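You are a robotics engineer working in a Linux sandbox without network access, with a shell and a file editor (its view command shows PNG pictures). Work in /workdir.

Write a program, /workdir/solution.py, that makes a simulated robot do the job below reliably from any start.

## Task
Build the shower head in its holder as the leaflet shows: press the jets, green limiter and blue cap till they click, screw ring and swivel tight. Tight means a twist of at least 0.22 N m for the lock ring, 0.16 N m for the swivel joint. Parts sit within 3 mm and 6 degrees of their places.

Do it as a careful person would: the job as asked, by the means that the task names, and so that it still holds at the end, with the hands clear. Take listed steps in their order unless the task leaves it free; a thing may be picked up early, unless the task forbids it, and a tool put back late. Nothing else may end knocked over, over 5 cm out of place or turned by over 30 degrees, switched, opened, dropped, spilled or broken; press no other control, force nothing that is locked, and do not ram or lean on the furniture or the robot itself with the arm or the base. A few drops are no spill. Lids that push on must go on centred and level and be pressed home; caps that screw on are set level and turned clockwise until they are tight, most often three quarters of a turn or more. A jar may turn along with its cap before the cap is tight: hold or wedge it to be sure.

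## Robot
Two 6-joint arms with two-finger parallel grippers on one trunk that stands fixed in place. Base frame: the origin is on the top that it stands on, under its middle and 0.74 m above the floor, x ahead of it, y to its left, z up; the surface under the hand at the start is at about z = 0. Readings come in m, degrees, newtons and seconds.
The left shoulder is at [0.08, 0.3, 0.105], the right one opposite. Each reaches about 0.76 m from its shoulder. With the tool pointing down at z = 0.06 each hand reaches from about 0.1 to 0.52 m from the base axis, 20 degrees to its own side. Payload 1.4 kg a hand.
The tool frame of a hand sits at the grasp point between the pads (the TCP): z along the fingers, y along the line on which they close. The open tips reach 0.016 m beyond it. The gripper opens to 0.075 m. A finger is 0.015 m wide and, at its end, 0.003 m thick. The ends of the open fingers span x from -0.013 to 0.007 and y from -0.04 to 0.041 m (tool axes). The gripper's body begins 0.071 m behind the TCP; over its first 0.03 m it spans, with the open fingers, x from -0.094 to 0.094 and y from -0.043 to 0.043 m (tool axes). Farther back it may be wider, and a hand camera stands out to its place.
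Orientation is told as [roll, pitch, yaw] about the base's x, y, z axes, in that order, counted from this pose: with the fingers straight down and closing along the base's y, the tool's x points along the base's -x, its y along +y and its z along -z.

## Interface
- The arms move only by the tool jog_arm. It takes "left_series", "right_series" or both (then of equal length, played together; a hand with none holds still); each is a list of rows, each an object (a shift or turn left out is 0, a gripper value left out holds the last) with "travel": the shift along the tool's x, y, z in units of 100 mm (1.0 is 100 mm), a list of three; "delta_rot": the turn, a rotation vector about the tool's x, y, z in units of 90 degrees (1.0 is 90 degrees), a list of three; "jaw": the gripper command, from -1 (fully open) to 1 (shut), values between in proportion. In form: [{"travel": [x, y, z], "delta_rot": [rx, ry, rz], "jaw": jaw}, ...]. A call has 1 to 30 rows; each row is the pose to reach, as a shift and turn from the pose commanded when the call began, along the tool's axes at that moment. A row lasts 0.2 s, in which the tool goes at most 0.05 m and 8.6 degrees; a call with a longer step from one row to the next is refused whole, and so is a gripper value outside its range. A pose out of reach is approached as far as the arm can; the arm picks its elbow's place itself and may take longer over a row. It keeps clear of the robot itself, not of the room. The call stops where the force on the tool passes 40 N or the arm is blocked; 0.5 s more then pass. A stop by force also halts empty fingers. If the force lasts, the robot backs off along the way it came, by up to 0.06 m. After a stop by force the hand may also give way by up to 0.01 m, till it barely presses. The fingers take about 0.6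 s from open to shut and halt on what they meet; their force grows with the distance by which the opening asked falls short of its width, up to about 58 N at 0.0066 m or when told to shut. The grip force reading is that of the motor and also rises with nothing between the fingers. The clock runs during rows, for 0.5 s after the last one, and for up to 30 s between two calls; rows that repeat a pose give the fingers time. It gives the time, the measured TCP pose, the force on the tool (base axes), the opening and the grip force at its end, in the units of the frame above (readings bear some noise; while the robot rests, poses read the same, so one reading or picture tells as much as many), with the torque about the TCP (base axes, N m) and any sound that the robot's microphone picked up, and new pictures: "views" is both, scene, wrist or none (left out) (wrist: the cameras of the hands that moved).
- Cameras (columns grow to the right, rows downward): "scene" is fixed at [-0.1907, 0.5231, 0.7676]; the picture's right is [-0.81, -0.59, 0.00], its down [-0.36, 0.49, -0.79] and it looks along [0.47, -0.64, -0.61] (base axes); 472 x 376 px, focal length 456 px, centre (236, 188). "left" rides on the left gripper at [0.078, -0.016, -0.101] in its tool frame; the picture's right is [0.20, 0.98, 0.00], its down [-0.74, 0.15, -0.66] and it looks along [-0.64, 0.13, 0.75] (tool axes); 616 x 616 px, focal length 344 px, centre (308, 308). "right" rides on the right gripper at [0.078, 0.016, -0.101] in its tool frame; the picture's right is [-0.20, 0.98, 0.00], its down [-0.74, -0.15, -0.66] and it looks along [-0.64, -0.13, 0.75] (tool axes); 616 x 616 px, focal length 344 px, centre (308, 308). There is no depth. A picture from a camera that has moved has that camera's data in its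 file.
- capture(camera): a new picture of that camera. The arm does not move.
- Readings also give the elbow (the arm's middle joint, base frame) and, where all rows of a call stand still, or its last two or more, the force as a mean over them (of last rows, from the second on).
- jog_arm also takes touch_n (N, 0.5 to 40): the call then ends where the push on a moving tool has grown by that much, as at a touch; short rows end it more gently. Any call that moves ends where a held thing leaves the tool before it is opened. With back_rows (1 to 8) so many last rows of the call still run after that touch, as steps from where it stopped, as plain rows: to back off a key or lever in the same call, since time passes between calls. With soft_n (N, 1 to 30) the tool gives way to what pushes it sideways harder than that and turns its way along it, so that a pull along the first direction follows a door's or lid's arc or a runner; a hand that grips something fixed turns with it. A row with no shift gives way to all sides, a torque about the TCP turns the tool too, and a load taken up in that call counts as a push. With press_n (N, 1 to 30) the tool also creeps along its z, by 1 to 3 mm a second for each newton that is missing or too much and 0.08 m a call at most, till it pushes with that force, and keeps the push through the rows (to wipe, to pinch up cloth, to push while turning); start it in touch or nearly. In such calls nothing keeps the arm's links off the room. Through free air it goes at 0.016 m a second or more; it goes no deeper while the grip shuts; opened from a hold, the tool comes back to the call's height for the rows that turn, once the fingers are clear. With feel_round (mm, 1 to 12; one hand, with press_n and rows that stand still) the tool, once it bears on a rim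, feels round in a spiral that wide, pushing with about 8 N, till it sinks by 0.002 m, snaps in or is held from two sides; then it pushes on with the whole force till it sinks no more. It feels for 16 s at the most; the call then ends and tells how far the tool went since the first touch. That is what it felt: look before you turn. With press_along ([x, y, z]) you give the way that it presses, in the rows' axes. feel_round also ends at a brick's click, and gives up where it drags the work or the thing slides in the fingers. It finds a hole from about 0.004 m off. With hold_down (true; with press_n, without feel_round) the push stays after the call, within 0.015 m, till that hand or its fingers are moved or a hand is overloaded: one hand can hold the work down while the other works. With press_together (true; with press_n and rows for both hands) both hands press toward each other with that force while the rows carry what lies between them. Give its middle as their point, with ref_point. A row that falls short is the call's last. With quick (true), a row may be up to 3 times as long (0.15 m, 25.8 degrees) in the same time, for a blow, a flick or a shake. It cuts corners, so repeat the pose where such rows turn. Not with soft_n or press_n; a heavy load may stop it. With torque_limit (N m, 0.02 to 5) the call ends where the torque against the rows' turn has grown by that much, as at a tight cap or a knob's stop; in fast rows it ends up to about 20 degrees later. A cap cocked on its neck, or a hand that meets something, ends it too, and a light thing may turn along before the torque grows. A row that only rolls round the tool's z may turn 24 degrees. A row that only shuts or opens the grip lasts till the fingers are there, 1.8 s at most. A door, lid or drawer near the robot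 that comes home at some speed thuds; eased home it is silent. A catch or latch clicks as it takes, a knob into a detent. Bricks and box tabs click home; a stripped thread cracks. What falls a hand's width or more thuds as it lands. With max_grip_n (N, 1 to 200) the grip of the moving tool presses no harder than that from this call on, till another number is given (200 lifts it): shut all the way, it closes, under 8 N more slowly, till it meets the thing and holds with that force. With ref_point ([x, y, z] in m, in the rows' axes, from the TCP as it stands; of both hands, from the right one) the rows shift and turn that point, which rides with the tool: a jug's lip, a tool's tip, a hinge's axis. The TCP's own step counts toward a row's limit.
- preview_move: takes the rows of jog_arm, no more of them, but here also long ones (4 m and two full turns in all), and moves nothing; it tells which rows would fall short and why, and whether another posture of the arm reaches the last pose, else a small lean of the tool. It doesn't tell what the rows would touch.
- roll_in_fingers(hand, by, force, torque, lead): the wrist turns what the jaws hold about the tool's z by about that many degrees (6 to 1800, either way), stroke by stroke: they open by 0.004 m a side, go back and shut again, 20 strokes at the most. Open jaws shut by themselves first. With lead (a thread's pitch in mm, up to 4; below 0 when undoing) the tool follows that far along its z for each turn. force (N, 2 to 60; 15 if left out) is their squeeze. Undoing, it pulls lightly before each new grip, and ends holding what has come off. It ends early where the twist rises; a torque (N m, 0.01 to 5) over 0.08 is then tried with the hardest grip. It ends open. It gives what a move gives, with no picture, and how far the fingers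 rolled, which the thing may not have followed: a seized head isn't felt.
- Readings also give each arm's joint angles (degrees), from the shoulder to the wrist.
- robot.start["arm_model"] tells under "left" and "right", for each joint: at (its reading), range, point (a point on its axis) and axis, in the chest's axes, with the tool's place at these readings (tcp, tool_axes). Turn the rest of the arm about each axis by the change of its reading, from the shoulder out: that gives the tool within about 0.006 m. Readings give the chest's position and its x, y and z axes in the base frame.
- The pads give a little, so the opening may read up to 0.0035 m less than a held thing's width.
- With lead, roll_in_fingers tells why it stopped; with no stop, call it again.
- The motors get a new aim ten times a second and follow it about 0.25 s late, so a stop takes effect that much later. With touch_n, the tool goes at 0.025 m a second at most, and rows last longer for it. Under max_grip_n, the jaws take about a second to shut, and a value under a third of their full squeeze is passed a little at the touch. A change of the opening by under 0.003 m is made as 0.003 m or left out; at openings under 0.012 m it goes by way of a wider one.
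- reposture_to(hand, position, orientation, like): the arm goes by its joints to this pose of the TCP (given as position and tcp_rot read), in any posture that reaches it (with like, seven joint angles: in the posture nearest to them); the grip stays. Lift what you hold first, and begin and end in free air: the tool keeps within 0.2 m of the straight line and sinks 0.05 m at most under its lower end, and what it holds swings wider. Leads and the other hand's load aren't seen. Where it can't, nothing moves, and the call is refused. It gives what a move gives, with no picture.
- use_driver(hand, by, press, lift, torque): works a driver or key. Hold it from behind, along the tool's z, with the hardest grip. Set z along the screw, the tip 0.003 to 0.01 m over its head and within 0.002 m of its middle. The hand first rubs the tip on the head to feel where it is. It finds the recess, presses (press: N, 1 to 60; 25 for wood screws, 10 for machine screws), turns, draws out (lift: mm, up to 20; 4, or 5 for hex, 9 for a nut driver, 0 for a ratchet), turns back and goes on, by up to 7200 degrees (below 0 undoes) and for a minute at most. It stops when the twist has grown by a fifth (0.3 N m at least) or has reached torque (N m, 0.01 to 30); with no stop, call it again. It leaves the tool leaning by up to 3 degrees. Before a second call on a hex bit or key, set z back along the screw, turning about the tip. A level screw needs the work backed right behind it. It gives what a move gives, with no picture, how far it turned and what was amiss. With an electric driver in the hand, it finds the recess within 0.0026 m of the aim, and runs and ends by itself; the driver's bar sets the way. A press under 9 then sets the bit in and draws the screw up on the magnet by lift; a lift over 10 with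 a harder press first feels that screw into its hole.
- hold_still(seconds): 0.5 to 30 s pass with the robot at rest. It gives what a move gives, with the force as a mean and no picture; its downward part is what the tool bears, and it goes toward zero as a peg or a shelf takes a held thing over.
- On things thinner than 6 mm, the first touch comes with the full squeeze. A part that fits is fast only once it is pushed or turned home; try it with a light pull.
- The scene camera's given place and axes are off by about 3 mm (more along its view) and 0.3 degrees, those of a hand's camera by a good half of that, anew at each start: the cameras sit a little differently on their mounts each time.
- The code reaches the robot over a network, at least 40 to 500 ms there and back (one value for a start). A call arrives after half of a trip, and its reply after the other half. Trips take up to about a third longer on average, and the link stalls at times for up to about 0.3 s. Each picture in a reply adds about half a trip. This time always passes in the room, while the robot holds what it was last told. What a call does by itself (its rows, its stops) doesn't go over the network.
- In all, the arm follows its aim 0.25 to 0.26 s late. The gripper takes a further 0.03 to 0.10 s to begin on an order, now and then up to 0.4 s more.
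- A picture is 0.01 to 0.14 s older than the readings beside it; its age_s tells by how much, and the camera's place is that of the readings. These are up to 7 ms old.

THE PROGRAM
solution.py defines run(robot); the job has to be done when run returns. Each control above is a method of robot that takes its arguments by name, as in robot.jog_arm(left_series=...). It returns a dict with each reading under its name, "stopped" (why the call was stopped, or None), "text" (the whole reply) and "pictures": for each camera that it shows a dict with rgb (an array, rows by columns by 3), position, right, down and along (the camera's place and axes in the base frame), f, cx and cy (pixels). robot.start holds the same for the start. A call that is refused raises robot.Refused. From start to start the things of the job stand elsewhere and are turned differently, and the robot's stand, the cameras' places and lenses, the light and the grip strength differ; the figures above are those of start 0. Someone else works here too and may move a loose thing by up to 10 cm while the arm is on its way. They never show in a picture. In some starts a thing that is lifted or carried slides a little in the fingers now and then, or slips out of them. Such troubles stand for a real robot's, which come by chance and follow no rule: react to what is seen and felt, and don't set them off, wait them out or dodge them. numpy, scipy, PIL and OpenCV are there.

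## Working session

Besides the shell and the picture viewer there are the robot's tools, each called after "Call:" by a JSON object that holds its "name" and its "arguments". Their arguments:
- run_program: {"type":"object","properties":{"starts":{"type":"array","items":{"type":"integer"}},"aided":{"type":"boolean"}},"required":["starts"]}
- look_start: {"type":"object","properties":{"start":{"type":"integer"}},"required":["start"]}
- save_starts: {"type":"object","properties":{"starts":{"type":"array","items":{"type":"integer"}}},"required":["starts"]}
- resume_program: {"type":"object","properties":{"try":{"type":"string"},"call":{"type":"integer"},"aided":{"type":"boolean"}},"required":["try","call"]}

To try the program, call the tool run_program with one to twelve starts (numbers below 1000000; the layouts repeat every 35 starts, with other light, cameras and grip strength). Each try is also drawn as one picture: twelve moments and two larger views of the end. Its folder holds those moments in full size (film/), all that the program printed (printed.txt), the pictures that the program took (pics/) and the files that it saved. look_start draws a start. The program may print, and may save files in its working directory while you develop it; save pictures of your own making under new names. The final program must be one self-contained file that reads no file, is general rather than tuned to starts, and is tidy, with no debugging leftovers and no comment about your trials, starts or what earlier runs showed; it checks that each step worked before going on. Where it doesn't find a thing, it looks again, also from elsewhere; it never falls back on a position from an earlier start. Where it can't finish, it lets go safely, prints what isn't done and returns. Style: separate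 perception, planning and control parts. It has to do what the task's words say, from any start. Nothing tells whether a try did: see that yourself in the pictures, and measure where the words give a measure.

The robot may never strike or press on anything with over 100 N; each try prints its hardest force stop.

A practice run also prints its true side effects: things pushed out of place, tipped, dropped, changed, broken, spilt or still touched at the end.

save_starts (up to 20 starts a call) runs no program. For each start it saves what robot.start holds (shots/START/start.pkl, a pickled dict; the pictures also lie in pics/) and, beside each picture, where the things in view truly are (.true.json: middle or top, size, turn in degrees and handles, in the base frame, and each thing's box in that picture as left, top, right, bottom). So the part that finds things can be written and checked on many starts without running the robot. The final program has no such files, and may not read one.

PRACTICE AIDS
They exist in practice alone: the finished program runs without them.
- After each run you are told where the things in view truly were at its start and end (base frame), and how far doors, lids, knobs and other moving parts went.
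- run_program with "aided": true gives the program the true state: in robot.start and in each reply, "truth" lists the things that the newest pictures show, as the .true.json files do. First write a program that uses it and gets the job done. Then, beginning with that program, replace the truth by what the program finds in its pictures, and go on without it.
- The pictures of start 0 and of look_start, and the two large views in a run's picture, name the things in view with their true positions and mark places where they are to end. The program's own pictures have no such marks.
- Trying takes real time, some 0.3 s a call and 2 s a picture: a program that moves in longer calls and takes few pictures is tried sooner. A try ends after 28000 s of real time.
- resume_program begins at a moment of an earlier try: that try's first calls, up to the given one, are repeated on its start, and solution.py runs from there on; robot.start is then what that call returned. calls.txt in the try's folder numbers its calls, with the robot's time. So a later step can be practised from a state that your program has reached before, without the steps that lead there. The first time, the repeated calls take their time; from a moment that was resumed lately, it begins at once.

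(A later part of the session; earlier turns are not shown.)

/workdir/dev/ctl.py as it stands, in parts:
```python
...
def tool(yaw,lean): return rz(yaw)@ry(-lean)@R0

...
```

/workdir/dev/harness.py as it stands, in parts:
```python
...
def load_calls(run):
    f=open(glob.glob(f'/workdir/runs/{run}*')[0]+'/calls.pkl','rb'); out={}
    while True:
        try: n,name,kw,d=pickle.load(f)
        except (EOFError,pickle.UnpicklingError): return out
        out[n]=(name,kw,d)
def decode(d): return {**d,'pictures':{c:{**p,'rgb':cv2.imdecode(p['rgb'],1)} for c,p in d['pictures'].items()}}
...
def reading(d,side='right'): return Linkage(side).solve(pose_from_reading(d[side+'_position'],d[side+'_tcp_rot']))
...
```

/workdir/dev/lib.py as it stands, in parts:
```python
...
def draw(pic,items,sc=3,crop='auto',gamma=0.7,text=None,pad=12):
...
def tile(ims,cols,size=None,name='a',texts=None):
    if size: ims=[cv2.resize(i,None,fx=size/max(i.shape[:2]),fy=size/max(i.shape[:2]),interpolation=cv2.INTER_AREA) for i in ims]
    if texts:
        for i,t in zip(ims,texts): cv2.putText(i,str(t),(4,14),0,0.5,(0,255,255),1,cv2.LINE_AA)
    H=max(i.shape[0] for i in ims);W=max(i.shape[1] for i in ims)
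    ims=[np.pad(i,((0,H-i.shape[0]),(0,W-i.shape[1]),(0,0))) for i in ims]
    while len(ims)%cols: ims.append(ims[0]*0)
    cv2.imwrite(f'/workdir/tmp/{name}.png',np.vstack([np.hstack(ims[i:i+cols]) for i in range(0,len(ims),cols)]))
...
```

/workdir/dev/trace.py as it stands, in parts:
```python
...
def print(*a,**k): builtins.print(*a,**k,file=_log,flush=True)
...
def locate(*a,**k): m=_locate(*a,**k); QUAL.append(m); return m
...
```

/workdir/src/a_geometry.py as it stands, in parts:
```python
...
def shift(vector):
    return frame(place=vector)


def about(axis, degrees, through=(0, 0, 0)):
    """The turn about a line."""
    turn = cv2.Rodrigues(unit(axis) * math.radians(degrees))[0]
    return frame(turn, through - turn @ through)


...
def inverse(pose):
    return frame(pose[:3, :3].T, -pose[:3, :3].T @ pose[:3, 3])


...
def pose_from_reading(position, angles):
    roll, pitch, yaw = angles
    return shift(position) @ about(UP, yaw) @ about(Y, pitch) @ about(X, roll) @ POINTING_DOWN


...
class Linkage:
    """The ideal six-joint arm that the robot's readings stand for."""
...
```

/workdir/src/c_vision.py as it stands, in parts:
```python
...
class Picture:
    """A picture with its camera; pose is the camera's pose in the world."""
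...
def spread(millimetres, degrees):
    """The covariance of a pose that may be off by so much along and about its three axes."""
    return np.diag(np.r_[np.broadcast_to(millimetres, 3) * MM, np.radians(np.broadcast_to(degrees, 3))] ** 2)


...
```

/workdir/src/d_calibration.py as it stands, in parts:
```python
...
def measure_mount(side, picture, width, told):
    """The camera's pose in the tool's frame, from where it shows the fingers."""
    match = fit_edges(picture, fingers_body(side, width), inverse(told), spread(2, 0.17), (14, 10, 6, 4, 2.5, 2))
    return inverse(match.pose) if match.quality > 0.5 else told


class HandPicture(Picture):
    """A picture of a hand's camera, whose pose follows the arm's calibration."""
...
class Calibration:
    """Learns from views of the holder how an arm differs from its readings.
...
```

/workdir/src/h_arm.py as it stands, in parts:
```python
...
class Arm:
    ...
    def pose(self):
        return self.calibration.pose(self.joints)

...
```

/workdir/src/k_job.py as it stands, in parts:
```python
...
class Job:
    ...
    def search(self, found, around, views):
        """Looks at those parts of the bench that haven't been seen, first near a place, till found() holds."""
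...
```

View /workdir/tmp/a.png

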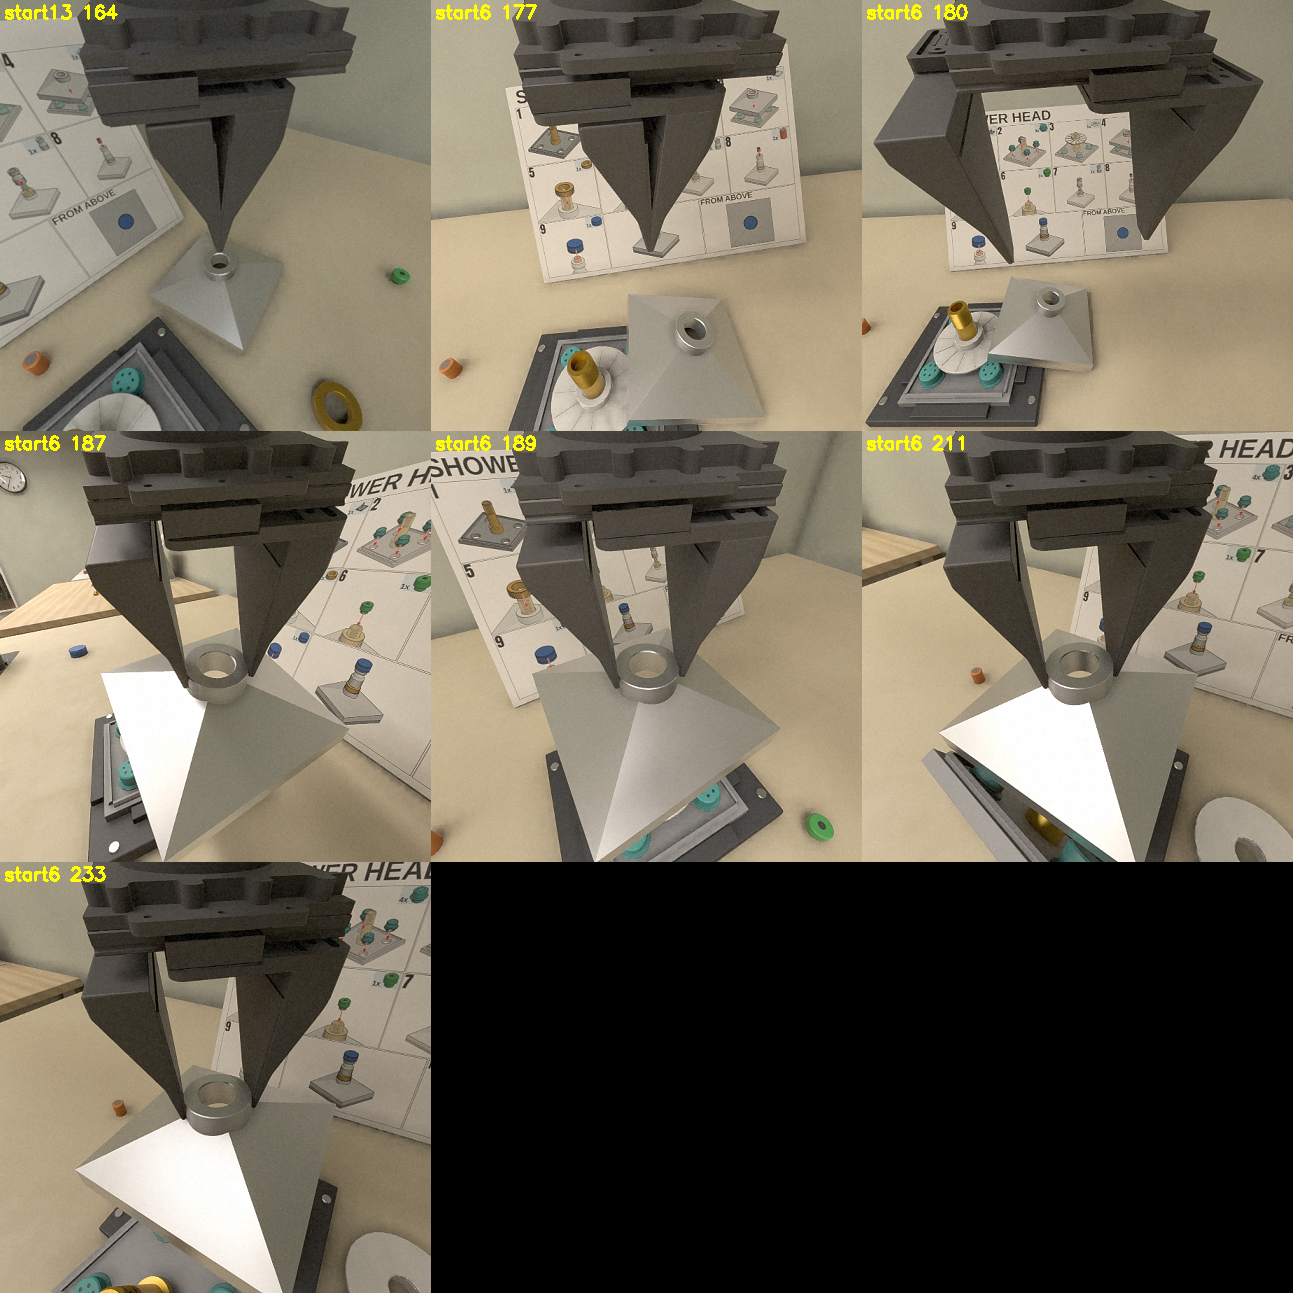

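```bash
cd /workdir; export OMP_NUM_THREADS=1; sed -n 96,99p runs/052_start6/log.txt; sed -n 190,203p runs/052_start6/calls.txt | cut -c1-150; grep -h "slipped" runs/0[2-4][0-7]_start*/log.txt runs/0[23][89]_start*/log.txt | sort | uniq -c
python3 - <<'E'
import re,glob,collections,numpy as np
Q=collections.defaultdict(list); P=collections.defaultdict(list)
for f in sorted(glob.glob('runs/04*/log.txt')+glob.glob('runs/05*/log.txt')):
    kind=None; last=None
    for l in open(f):
        m=re.search(r' plan ([a-z ]+?) \(',l)
        if m: kind=m[1]
        m=re.search(r'  load .* q([\d.]+)/(\d+) ([\d.]+)',l)
        if m: last=max(float(m[1]),float(m[3]))
        if ' line_up ' in l: Q[kind].append(last)
        m=re.search(r'in_place ([a-z ]+) True .* q([\d.]+)/(\d+)',l)
        if m: P[m[1]].append((float(m[2]),int(m[3])))
for k in Q: print(k,len(Q[k]),np.sort(Q[k])[:8],'| in place q',np.sort([p[0] for p in P[k]])[:4],'n',np.sort([p[1] for p in P[k]])[:5])
E
cat src/h_arm.py; sed -n 1,182p src/g_plan.py
```

```text
#192 enter (1.4 0.4 7.4) (-2.7 -0.4 -7.2)
Trying again: the shell sticks on its way down.
#199   load (7.0 0.1 54.3) ax(-10.6 0.3) d(0.0 0.0 0.0) 0.0deg q0.21/272 0.23 w 0.0342
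#203 put_down (10 -250 0) now she(16 -251 24)119/0 T(18 -255 24)/0 [22s]
190 511.6 s jog_arm
191 514.6 s jog_arm
192 517.6 s jog_arm
193 519.3 s jog_arm
194 520.5 s jog_arm
195 521.8 s jog_arm
196 523.0 s jog_arm
197 524.4 s jog_arm
198 526.8 s jog_arm
199 530.7 s jog_arm
200 544.9 s jog_arm
201 546.2 s jog_arm
202 547.7 s jog_arm
203 550.2 s jog_arm
      1 Trying again: the jet slipped out of the fingers.
      1 Trying again: the limiter slipped out of the fingers.
      1 Trying again: the lock ring slipped out of the fingers.
      1 Trying again: the spreader slipped out of the fingers.
      4 Trying again: the swivel slipped out of the fingers.
jet 121 [0.71 0.71 0.72 0.75 0.75 0.75 0.76 0.77] | in place q [0.69 0.71 0.71 0.72] n [37 38 38 38 38]
spreader 29 [0.56 0.59 0.61 0.62 0.63 0.64 0.64 0.66] | in place q [0.66 0.7  0.71 0.72] n [139 140 146 150 150]
shell 44 [0.26 0.26 0.67 0.69 0.7  0.7  0.71 0.73] | in place q [0.55 0.71 0.75 0.75] n [ 76 185 185 190 201]
lock ring 32 [0.74 0.77 0.79 0.8  0.81 0.82 0.82 0.82] | in place q [0.49 0.53 0.63 0.69] n [42 50 51 53 58]
limiter 20 [0.72 0.76 0.78 0.82 0.83 0.85 0.86 0.87] | in place q [0.88 0.88 0.88 0.89] n [53 53 54 55 55]
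swivel 20 [0.54 0.62 0.71 0.72 0.72 0.74 0.74 0.74] | in place q [0.53 0.63 0.63 0.64] n [178 179 179 179 179]
filter 20 [0.82 0.85 0.86 0.86 0.87 0.87 0.87 0.87] | in place q [0.81 0.83 0.84 0.84] n [43 44 45 45 45]
cap 36 [0.9  0.91 0.95 0.96 0.96 0.96 0.96 0.96] | in place q [0.95 0.96 0.96 0.96] n [72 73 76 78 78]
# =============================================================================
# Control: one arm
# =============================================================================

# What a hand holds, with its pose in the tool's frame and its width between the pads.
Load = namedtuple("Load", "kind pose width")


class Arm:
    """Moves an arm by its true pose, making up for the friction and play of its joints."""

    PLAY = np.array([0.17, 0.05, 0.03, 0.04, 0.07, 0.05])
    LAG = np.array([0.27, 0.52, 0.44, 0.42, 0.42, 0.38])
    STIFFNESS = np.array([80.0, 80, 80, 10, 10, 10])

    def __init__(self, robot, side):
        self.robot, self.side, self.linkage = robot, side, Linkage(side)
        self.opening, self.load, self.sounds, self.parking = OPEN, None, [], DRAWN_IN
        told = pose_from_reading(robot.start[f"{side}_position"], robot.start[f"{side}_tcp_rot"])
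        self.aim, self.adrift = self.linkage.solve(told), False
        self.note(robot.start)
        picture = Picture(robot.start["pictures"][side], side)
        self.calibration = Calibration(self.linkage, measure_mount(side, picture, self.width, inverse(told) @ picture.told))

    def note(self, reply):
        side, self.reply = self.side, reply
        reading = self.linkage.solve(pose_from_reading(reply[f"{side}_position"], reply[f"{side}_tcp_rot"]))
        stretched = reading is None or reading[2] < 45
        self.reading = np.delete(reply[f"{side}_joint angles"], 2) if stretched else reading
        self.joints = self.reading - self.PLAY * np.clip((self.aim - self.reading) / (0.55 * self.LAG), -1, 1)
        self.width, self.force, self.torque = (reply[f"{side}_{name}"] for name in ("width", "contact_force", "torque"))
        self.sounds += re.findall(r"heard: (.*)", reply.get("text") or "")

    def call(self, control, **arguments):
        try:
            return getattr(self.robot, control)(**arguments)
        except self.robot.Refused as refusal:
            raise Blocked(f"the robot refused a move ({refusal})") from None

    @property
    def pose(self):
        return self.calibration.pose(self.joints)

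    def balls(self, joints):
        return true_balls(self.calibration, joints, hand_balls(self.side, self.width, self.load))

    def picture(self):
        """What the hand's camera shows now."""
        if self.side not in (self.reply.get("pictures") or {}):
            self.reply = {**self.reply, "pictures": self.call("capture", camera=self.side)["pictures"]}
        return HandPicture(self.reply["pictures"][self.side], self.calibration, self.joints, self.width)

    def field_of_view(self, width):
        """A picture that serves only to tell what the camera can see past fingers opened so far."""
        return HandPicture(self.robot.start["pictures"][self.side], self.calibration, self.joints, width)

    def send(self, aims, look=False, **options):
        """Plays joint aims as rows; True if all of them ran."""
        aims = self.paced(aims, 0.045)
        for first in range(0, len(aims), 30):
            batch, back = aims[first:first + 30], inverse(self.linkage.pose(self.aim))
            steps = [untwist(back @ self.linkage.pose(aim)) for aim in batch]
            rows = [{"travel": (step[:3] * 10).tolist(), "delta_rot": (step[3:] * 2 / math.pi).tolist(),
                     "jaw": 1 - 2 * self.opening / OPEN} for step in steps]
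            views = "wrist" if look and first + 30 >= len(aims) else "none"
            reply = self.call("jog_arm", **{f"{self.side}_series": rows}, views=views, **options)
            self.aim = batch[-1]
            self.note(reply)
            short, reset = "out of reach" in reply["text"], "commanded pose is now the measured one" in reply["text"]
            if short or reset or reply["stopped"]:
                self.aim, self.adrift = self.reading, not reset
            self.check_load()
            if short:
                raise Blocked(f"the robot keeps the {self.side} arm from where it was sent")
            if reset or reply["stopped"]:
                return False
        return True

    def check_load(self):
        if self.load and self.width < 0.008:
            load, self.load = self.load, None
            raise Missing(Thing(load.kind, self.pose @ load.pose), "slipped out of the fingers")

    def take_aim(self):
        """Makes the robot's aim known exactly; the hand must be in free air."""
        aim = np.clip(self.reading, Linkage.LOW + 0.5, Linkage.HIGH - 0.5)
        position, orientation = reading_from_pose(self.linkage.pose(aim))
        with contextlib.suppress(Blocked):
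            reply = self.call("reposture_to", hand=self.side, position=position, orientation=orientation)
            self.aim, self.adrift = aim, False
            self.note(reply)

    def trailing(self, joints):
        """How far each joint stays behind its aim; the shoulder's friction grows with the reach."""
        return self.LAG + self.PLAY + (0, self.linkage.wrist_reach(joints) - 0.27, 0, 0, 0, 0)

    def aims_for(self, goals):
        """Aims that lead each joint's goal by what it trails when it moves that way."""
        aims, aim, at = [], self.aim, self.joints
        for goal in goals:
            moving = np.abs(goal - at) > 0.06
            lead = np.sign(goal - at) * self.trailing(goal)
            aim, at = np.where(moving, goal + lead, aim), np.where(moving, goal, at)
            aims.append(np.clip(aim, Linkage.LOW + 0.2, Linkage.HIGH - 0.2))
        return aims

    def paced(self, aims, stride):
        """The aims with others between them, so that no row is longer than the stride or turns too far."""
        rows = []
        for one, other in zip([self.aim, *aims], aims):
            count = 1
            while True:
                stops = np.linspace(one, other, count + 1)
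                poses = [self.linkage.pose(stop) for stop in stops]
                steps = [untwist(inverse(a) @ b) for a, b in zip(poses, poses[1:])]
                excess = max(max(length(step[:3]) / stride, length(step[3:]) / 0.14) for step in steps)
                if excess <= 1:
                    break
                count = max(count + 1, int(count * excess))
            rows += list(stops[1:])
        return rows

    def follow(self, goals, stride=0.03, look=False):
        """Passes through joint goals in free air."""
        rows = self.paced(self.aims_for(goals), stride)
        if not self.send(rows + rows[-1:] * int(look), look):
            raise Blocked(f"the {self.side} arm was stopped on its way")
        if self.adrift:
            self.take_aim()

    def joints_for(self, pose):
        joints = self.calibration.solve(pose)
        if self.linkage.room(joints) < -0.5:
            raise Trouble(f"a pose is out of the {self.side} arm's reach")
        return joints

    def move_straight(self, pose, look=False):
        start = self.pose
        step = untwist(inverse(start) @ pose)
        count = 1 + int(max(length(step[:3]) / 0.008, length(step[3:]) / 0.1))
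        self.follow([self.joints_for(between(start, pose, (index + 1) / count)) for index in range(count)], look=look)

    def glide_down(self, pose, rise):
        """Comes down to a pose after a short run-up, so that each joint arrives from one side only."""
        goals = [self.joints_for(shift(UP * height) @ pose) for height in np.linspace(rise, 0, 2 + round(rise / 0.003))]
        way = np.where(goals[-1] >= goals[0], 1, -1)
        lead = way * self.trailing(goals[0])
        run_up = [goals[0] - lead - way * 0.25] * 2 + [goals[0] + share * lead for share in (0, 0.6, 1)]
        self.send(run_up + [goal + lead for goal in goals])

    def sink(self, depth):
        """Goes on downward from where a glide has ended."""
        self.send([self.aim + self.joints_for(shift(-UP * depth) @ self.pose) - self.joints_for(self.pose)] * 2)

    def approach(self, pose, rise=0.006):
        """Brings the fingertips down to where this pose has them, or to just over what they meet before."""
        offset = UP * 1.5 * MM
        self.glide_down(shift(offset) @ pose, rise)
        for count in range(8):
            miss = carry(self.pose, TIPS) - carry(pose, TIPS)
            if self.force[2] > 5.5 and miss[2] > -0.8 * MM:
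                pose, offset = shift(UP * (miss[2] + 1.2 * MM)) @ pose, UP * 1.5 * MM
                self.glide_down(shift(offset) @ pose, rise)
            elif length(miss[:2]) > (1 + count / 5) * MM or miss[2] < -0.8 * MM:
                offset = np.clip(offset - 0.7 * np.clip(miss - UP * MM, -5 * MM, 5 * MM), -0.012, 0.015)
                self.glide_down(shift(offset) @ pose, rise)
            elif miss[2] > 0.9 * MM:
                self.sink(min(0.85 * miss[2], 3 * MM))
            else:
                break

    def pushing(self, aim, point, force):
        """The aim that adds a force at a point to this one."""
        jacobian = self.linkage.jacobian(aim + self.calibration.errors(aim), carry(inverse(self.calibration.stand), point))
        return aim + np.degrees(force @ jacobian[:3] / self.STIFFNESS)

    def pressing_down(self, joints, point, force):
        """The aim for a hard push. The robot takes an arm far off its aim as blocked, so a push with a stretched
        arm leans outward, where the arm yields less."""
        tool = self.linkage.pose(joints)
        out = unit((tool - self.linkage.pose(self.pushing(joints, point, -5 * UP)))[:3, 3] * (1, 1, 0))
        for lean in np.linspace(0, 0.6, 13):
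            aim = self.pushing(joints, point, (out * lean - UP) * force)
            strain = untwist(inverse(tool) @ self.linkage.pose(aim))
            if length(strain[:3]) < 0.12 and length(strain[3:]) < 0.31:
                break
        return aim

    def relax(self):
        self.send([self.reading] * 2)

    def grip(self, opening):
        self.opening = opening
        self.send([self.aim] * 2)
# =============================================================================
# Planning: views, grasps and places to set things down
# =============================================================================

OPEN = 0.075
HOVER = 0.05
TIPS = np.array([0, 0, 0.0163])
DRAWN_IN = np.array([0.0, -38, 104, 84, 90, 0])
RAISED = np.array([0.0, -20, 50, 75, 90, 0])

# A way to hold a part: its pose in the tool's frame, its width between the pads, and its tilt to the fingers.
Hold = namedtuple("Hold", "pose width tilt")
# A way to take a part: with which hold, at which pose of the tool, and how easy that is.
Grasp = namedtuple("Grasp", "arm thing hold tool ease")
# A way to drag a part: the pose of the tool with its shut fingertips at the part, and the shift to give it.
Haul = namedtuple("Haul", "arm thing tool way ease")
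# A way to put a part in: its yaw, how far it can be turned clockwise from there, and how easy that is.
Entry = namedtuple("Entry", "yaw stroke ease")


def side_hold(height, width, tilt, depth):
    """The axis of a part crosses the pads at this height and depth, tilted about the closing line."""
    return Hold(inverse(shift(UP * height) @ hand_turn(0, tilt) @ shift((0, 0, -depth))), width, tilt)


def holding(kind, tilt, depth=10 * MM):
    """The hold by which a part is put in."""
    angle = math.radians(tilt)
    height = kind.tip_height + (6 * abs(math.cos(angle)) + 5.5 * abs(math.sin(angle))) * MM
    return side_hold(height, kind.grip_width, tilt, depth)


def holds_between(kind, one, other):
    """The holds with which a part can be taken from one resting pose and left in another."""
    holds = [holding(kind, tilt) for tilt in (*range(-48, 41, 8), *range(44, 65, 4))]
    if kind.waist and max(tilt_of(one), tilt_of(other)) > 20:
        holds, depths = [], (10 * MM, 13.5 * MM)
        for tilt, depth in itertools.product(range(-156, 157, 6), depths):
            holds += [holding(kind, tilt, depth)] * (abs(tilt) < 110)
            holds += [side_hold(kind.waist[1] * MM, 2 * kind.waist[0] * MM, tilt, depth)] * (abs(tilt) > 70)
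        for tilt, depth, end in itertools.product(range(-45, 46, 15), depths, (90, -90)):
            endwise = about(Y, tilt) @ about(X, end) @ about(UP, 90) @ shift(-kind.middle)
            holds.append(Hold(shift(UP * depth) @ endwise, kind.height, tilt))
    return [hold for hold in holds if clears_bench(one, hold) and clears_bench(other, hold)]


def clears_bench(pose, hold):
    balls = hand_balls("right", hold.width, None)
    return any((carry(tool, balls[:, :3])[:, 2] - balls[:, 3]).min() > 1.6 * MM for tool in tool_poses(pose, hold)[:2])


def pressing(kind, tilt):
    """The shut fingertips just over a part's top, told as a hold."""
    corner = -math.copysign(min(abs(tilt), 5), tilt) * MM
    tool = shift(UP * (kind.height + 4 * MM)) @ hand_turn(0, tilt) @ shift((corner, 0, -TIPS[2]))
    return Hold(inverse(tool), 0, tilt)


def tips_at(point, yaw, lean, roll):
    """The tool pose that has the lowest edge of the shut fingertips on a point."""
    turn = hand_turn(yaw, lean) @ about(UP, roll)
    tips = carry(turn, corners(6, 2.8, TIPS[2] / MM) * MM)
    return shift(point - tips[tips[:, 2] < tips[:, 2].min() + 1 * MM].mean(0)) @ turn


def hooks(thing, root):
    """Tool poses with the shut fingertips in a part's bore, if it has one."""
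    top = thing.place + thing.kind.middle
    turns = itertools.product((0, -20, 20, -50, 50), range(0, 81, 5), (90, -90, 0))
    return [tips_at(top, bearing(top - root) + yaw, lean, roll) for yaw, lean, roll in turns
            if thing.upright and thing.kind.bored]


def pushes(thing, heading):
    """Tool poses with a flat side of the shut fingers at the bench, just behind a part that is to go this way."""
    back = ((carry(thing.pose, thing.kind.cloud) - thing.place) @ heading).min() - 0.014
    behind, tools = thing.place * (1, 1, 0) + back * heading + UP * 3 * MM, []
    for side, skew, lean in itertools.product((90, -90), (0, -20, 20), range(0, 66, 5)):
        yaw = bearing(heading) - side + skew
        point = behind + carry(about(UP, yaw), X * lean / 6 * MM)
        tools += [tips_at(point, yaw, lean, roll) for roll in (0, side)]
    return tools


def tilt_cost(tilt):
    return abs(tilt - 5) / 8 + (tilt / 14) ** 2


def opened(width):
    return min(OPEN, width + 0.016)


def way_up(linkage, tool, height=HOVER):
    """The shift from a tool pose at the bench to above it; a stretched arm draws back as well."""
    out = (tool[:3, 3] - linkage.root) * (1, 1, 0)
    return height * (UP - 0.4 * unit(out) * (length(out) > 0.62))


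def spins(pose):
    """The pose turned about the part's own axis in all the ways that keep its y axis level."""
    if abs(pose[2, 2]) > 0.99:
        return [pose @ about(UP, spin) for spin in range(0, 360, 12)]
    level = math.degrees(math.atan2(pose[2, 1], pose[2, 0]))
    return [pose @ about(UP, level + spin) for spin in (0, 180)]


def tool_poses(pose, hold):
    """The poses in which a tool that points down well enough has a resting part in this hold."""
    back = inverse(hold.pose)
    return [tool for tool in (spun @ back for spun in spins(pose)) if tool[2, 2] < -0.55 and abs(tool[2, 1]) < 0.1]


class Planner:
    TILTS = (10, 0, 20, -10, 30, -20, 38, -30, 45, 52)

    def __init__(self, scene, arms):
        self.scene, self.arms, self.failures, self.caution = scene, arms, [], 0.0
        self.random, self.builders = np.random.default_rng(0), (None, {})

    @property
    def able(self):
        """The arms that are calibrated."""
        return [arm for arm in self.arms if len(arm.calibration.views) > 1]

    def robot_balls(self, arm=None):
        """The balls of the robot, but for those of the given arm."""
        return np.vstack([STAND_BALLS, *(balls for other in self.arms if other is not arm
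                                         for balls in other.balls(other.joints))])

    def in_the_way(self, arm, joints):
        """The balls of the robot that may show in the pictures of an arm's camera."""
        return np.vstack([self.robot_balls(arm), *arm.balls(joints)[1:]])

    def space(self, balls, without=None):
        loose = [(thing.kind.hull, thing.pose) for thing in self.scene.loose if thing is not without]
        return Space(self.scene.fixtures() + loose, balls)

    def router(self, arm, widths, load=None, without=None):
        """A router for an arm; the other one is parked before this one moves, and gets a wide berth."""
        other = next(each for each in self.arms if each is not arm)
        balls = [balls + (0, 0, 0, berth) for balls, berth in zip(other.balls(other.parking), (0.04, 0.04, -0.004))]
        barred = np.vstack([BARRED_BALLS, arm_balls(other.linkage, other.parking, PALM_BALLS * MM)[2]])
        return Router(arm.calibration, self.space(np.vstack([STAND_BALLS, *balls]), without), barred, widths, load)

    def route(self, arm, goal):
        """Joint positions that lead an arm to a goal, well over the bench and as clear of things as can be."""
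        router = self.router(arm, max(arm.width, arm.opening), arm.load)
        margins = np.array([0.06, 0.022 if len(arm.calibration.views) > 2 else 0.045, 0.006])
        for share in (1, 0.7, 0.4):
            route = router.route(arm.joints, goal, (margins + (0, self.caution, self.caution / 2)) * share)
            if route:
                return route
        raise Trouble(f"there is no free route for the {arm.side} arm")

    # ---- views

    def view(self, router, point, distance, yaw, lean, gaps=(0.07, 0.04, 0.015)):
        """Joints from which the camera looks at a point past the fingers, near a wished yaw and lean; or None."""
        calibration, linkage = router.calibration, router.calibration.linkage
        back = shift(-calibration.mount[:3, 3] - distance * unit((-0.36, -0.05 * linkage.sign, 1)))
        wishes = sorted(itertools.product(range(-100, 101, 20), range(-20, 61, 10)),
                        key=lambda wish: abs(wish[0] - yaw) / 3 + abs(wish[1] - lean))
        for yaw, lean in wishes:
            joints = calibration.solve(shift(point) @ hand_turn(bearing(point - linkage.root) + yaw, lean) @ back)
            if linkage.room(joints) > 3 and (router.gaps(joints) > gaps).all():
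                return joints
        return None

    def search_view(self, wanted, favoured):
        """The arm and the joints that show most of the wanted cells of the bench."""
        best = 0.0, None, None
        aims = self.scene.cells[self.random.choice(wanted.size, 14, p=wanted.ravel() / wanted.sum())]
        for arm in self.able:
            router, frame_of_view = self.router(arm, OPEN), arm.field_of_view(OPEN)
            for point in aims:
                joints = self.view(router, point, self.random.uniform(0.26, 0.4), self.random.uniform(-70, 70), 10)
                if joints is not None:
                    camera, balls = arm.calibration.camera(joints), self.in_the_way(arm, joints)
                    gain = wanted[self.scene.cells_shown(frame_of_view, camera, balls)].sum()
                    best = max(best, (gain if arm is favoured else 0.4 * gain, arm, joints), key=lambda entry: entry[0])
        return best[1:]
```

```bash
cd /workdir; export OMP_NUM_THREADS=1; cat > tmp/t.py <<'E'
exec(open('/workdir/dev/harness.py').read())
C=load_calls('052_start6')
n=187
d=decode(C[n][2]); data=d['pictures']['right']
t=[t for t in d['truth'] if t['name']=='back shell']; print(t)
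d0=decode(C[0][2]); told=pose_from_reading(d0['right_position'],d0['right_tcp_rot']); p0=Picture(d0['pictures']['right'],'right')
cal=Calibration(Linkage('right'),measure_mount('right',p0,d0['right_width'],inverse(told)@p0.told))
q=reading(d); pic=HandPicture(data,cal,q,d['right_width']); tool=cal.pose(q)
held=shift((.007,0,.0545))@about(Y,-10)@about(Y,180)
def fitted(pose,mm,deg):
    in_pads=np.kron(np.eye(2),pose[:3,:3]); doubt=in_pads.T@spread((mm,.4,mm),(.7,deg,1.5))@in_pads
    return locate(pic,SHELL.body,tool@pose,doubt,[])
print(held)
R=[]
for turn in (-18,-9,0,9,18):
    row=[]
    for spin in range(-45,45,6):
        m=fitted(about(Y,turn,(0,0,.011))@held@about(UP,spin),2.5,5); row.append(m.quality); R.append(m)
    print(turn,np.array(row))
m=max(R,key=lambda m:m.quality); h=cal.mount@m.pose; print(h[:3,3]*1e3,h[:3,2],h[:3,0])
tile([draw(pic,[(SHELL.body,m.pose)],sc=2,crop=None)],1)
E
python3 tmp/t.py
```

```text
[{'name': 'back shell', 'centre': [0.395, -0.198, 0.125], 'size': [0.12, 0.12, 0.048], 'yaw': -83.0, 'tilt': 17, 'foot_top_z': [0.082, 0.167]}]
[[-0.98  0.    0.17  0.01]
 [ 0.    1.    0.    0.  ]
 [-0.17  0.   -0.98  0.05]
 [ 0.    0.    0.    1.  ]]
-18 [0.15 0.13 0.15 0.15 0.14 0.14 0.12 0.13 0.11 0.11 0.1  0.15 0.14 0.12 0.15]
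-9 [0.13 0.12 0.13 0.13 0.14 0.13 0.14 0.11 0.13 0.12 0.15 0.16 0.16 0.13 0.14]
0 [0.12 0.15 0.12 0.15 0.16 0.14 0.18 0.12 0.15 0.15 0.16 0.14 0.14 0.12 0.13]
9 [0.12 0.15 0.15 0.15 0.17 0.2  0.2  0.18 0.13 0.18 0.2  0.18 0.16 0.14 0.14]
18 [0.17 0.16 0.15 0.15 0.16 0.14 0.16 0.18 0.14 0.2  0.27 0.17 0.14 0.17 0.21]
[13.68  0.33 47.28] [-0.09  0.01 -1.  ] [-0.97  0.25  0.09]
```

View /workdir/tmp/a.png

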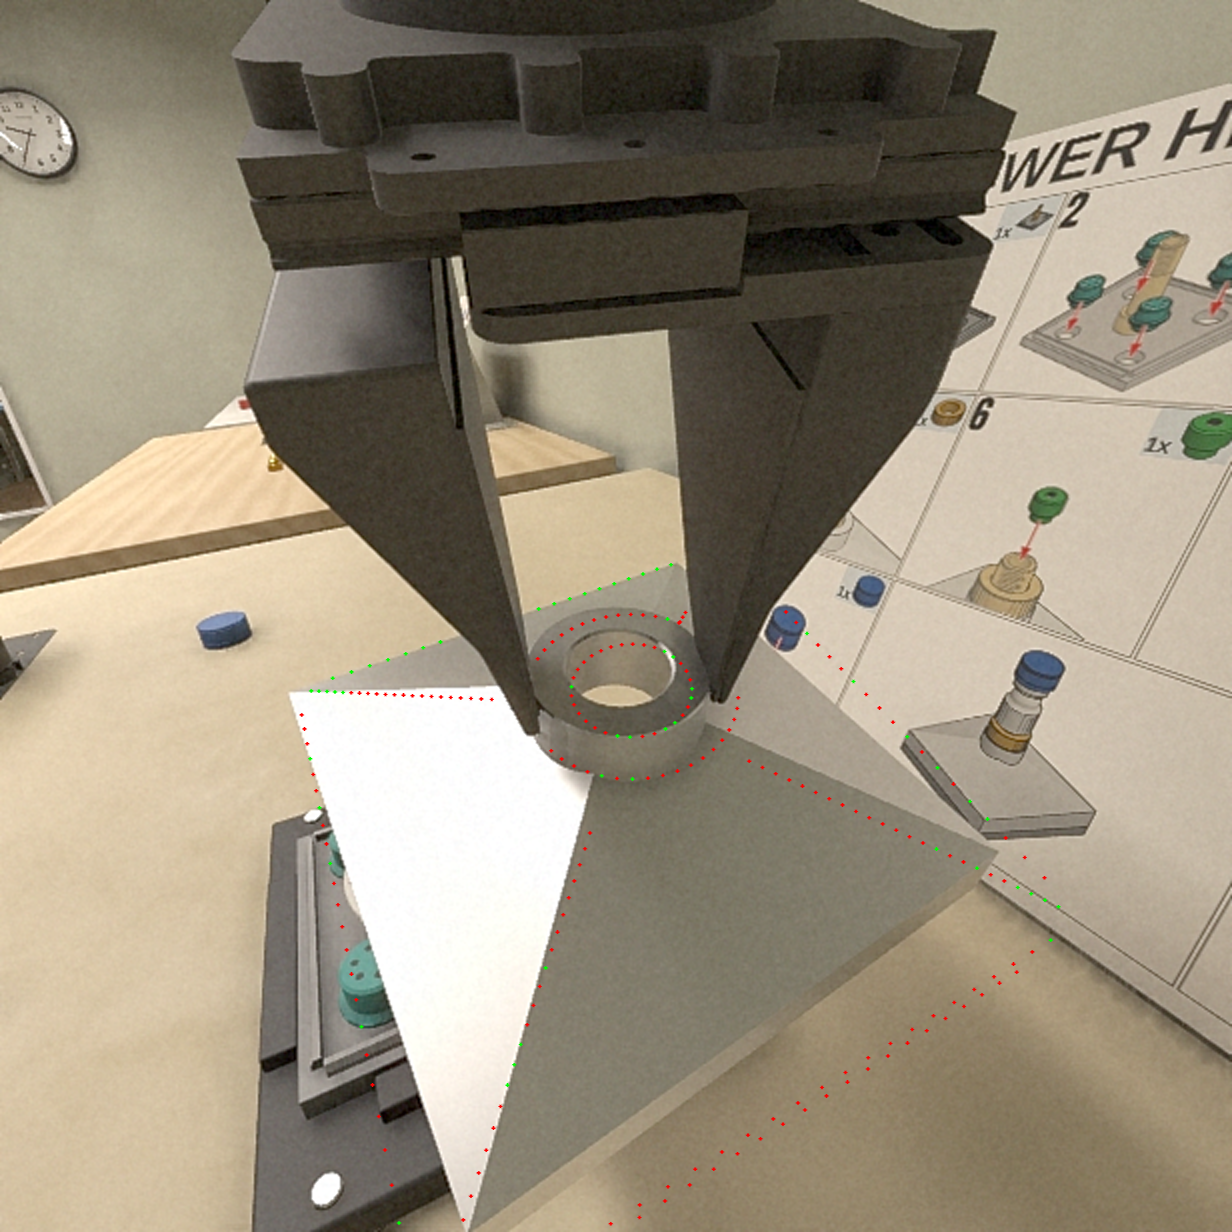

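```bash
cd /workdir; export OMP_NUM_THREADS=1; sed -i 's/@about(Y,-10)@/@about(Y,10)@/' tmp/t.py; sed -i 's/sc=2,crop=None/sc=1.2,crop=None/' tmp/t.py; python3 tmp/t.py
```

```text
[{'name': 'back shell', 'centre': [0.395, -0.198, 0.125], 'size': [0.12, 0.12, 0.048], 'yaw': -83.0, 'tilt': 17, 'foot_top_z': [0.082, 0.167]}]
[[-0.98  0.   -0.17  0.01]
 [ 0.    1.    0.    0.  ]
 [ 0.17  0.   -0.98  0.05]
 [ 0.    0.    0.    1.  ]]
-18 [0.17 0.17 0.19 0.17 0.21 0.18 0.19 0.19 0.16 0.18 0.16 0.32 0.2  0.18 0.15]
-9 [0.17 0.2  0.18 0.17 0.2  0.21 0.18 0.2  0.19 0.21 0.24 0.48 0.2  0.19 0.17]
0 [0.24 0.24 0.25 0.26 0.25 0.29 0.27 0.24 0.27 0.28 0.38 0.3  0.27 0.23 0.23]
9 [0.22 0.21 0.24 0.23 0.21 0.2  0.22 0.26 0.22 0.26 0.29 0.28 0.2  0.19 0.21]
18 [0.2  0.19 0.21 0.19 0.16 0.21 0.24 0.25 0.22 0.22 0.2  0.22 0.22 0.19 0.17]
[ 1.02  0.65 58.47] [-0.09  0.   -1.  ] [-0.95  0.31  0.08]
```

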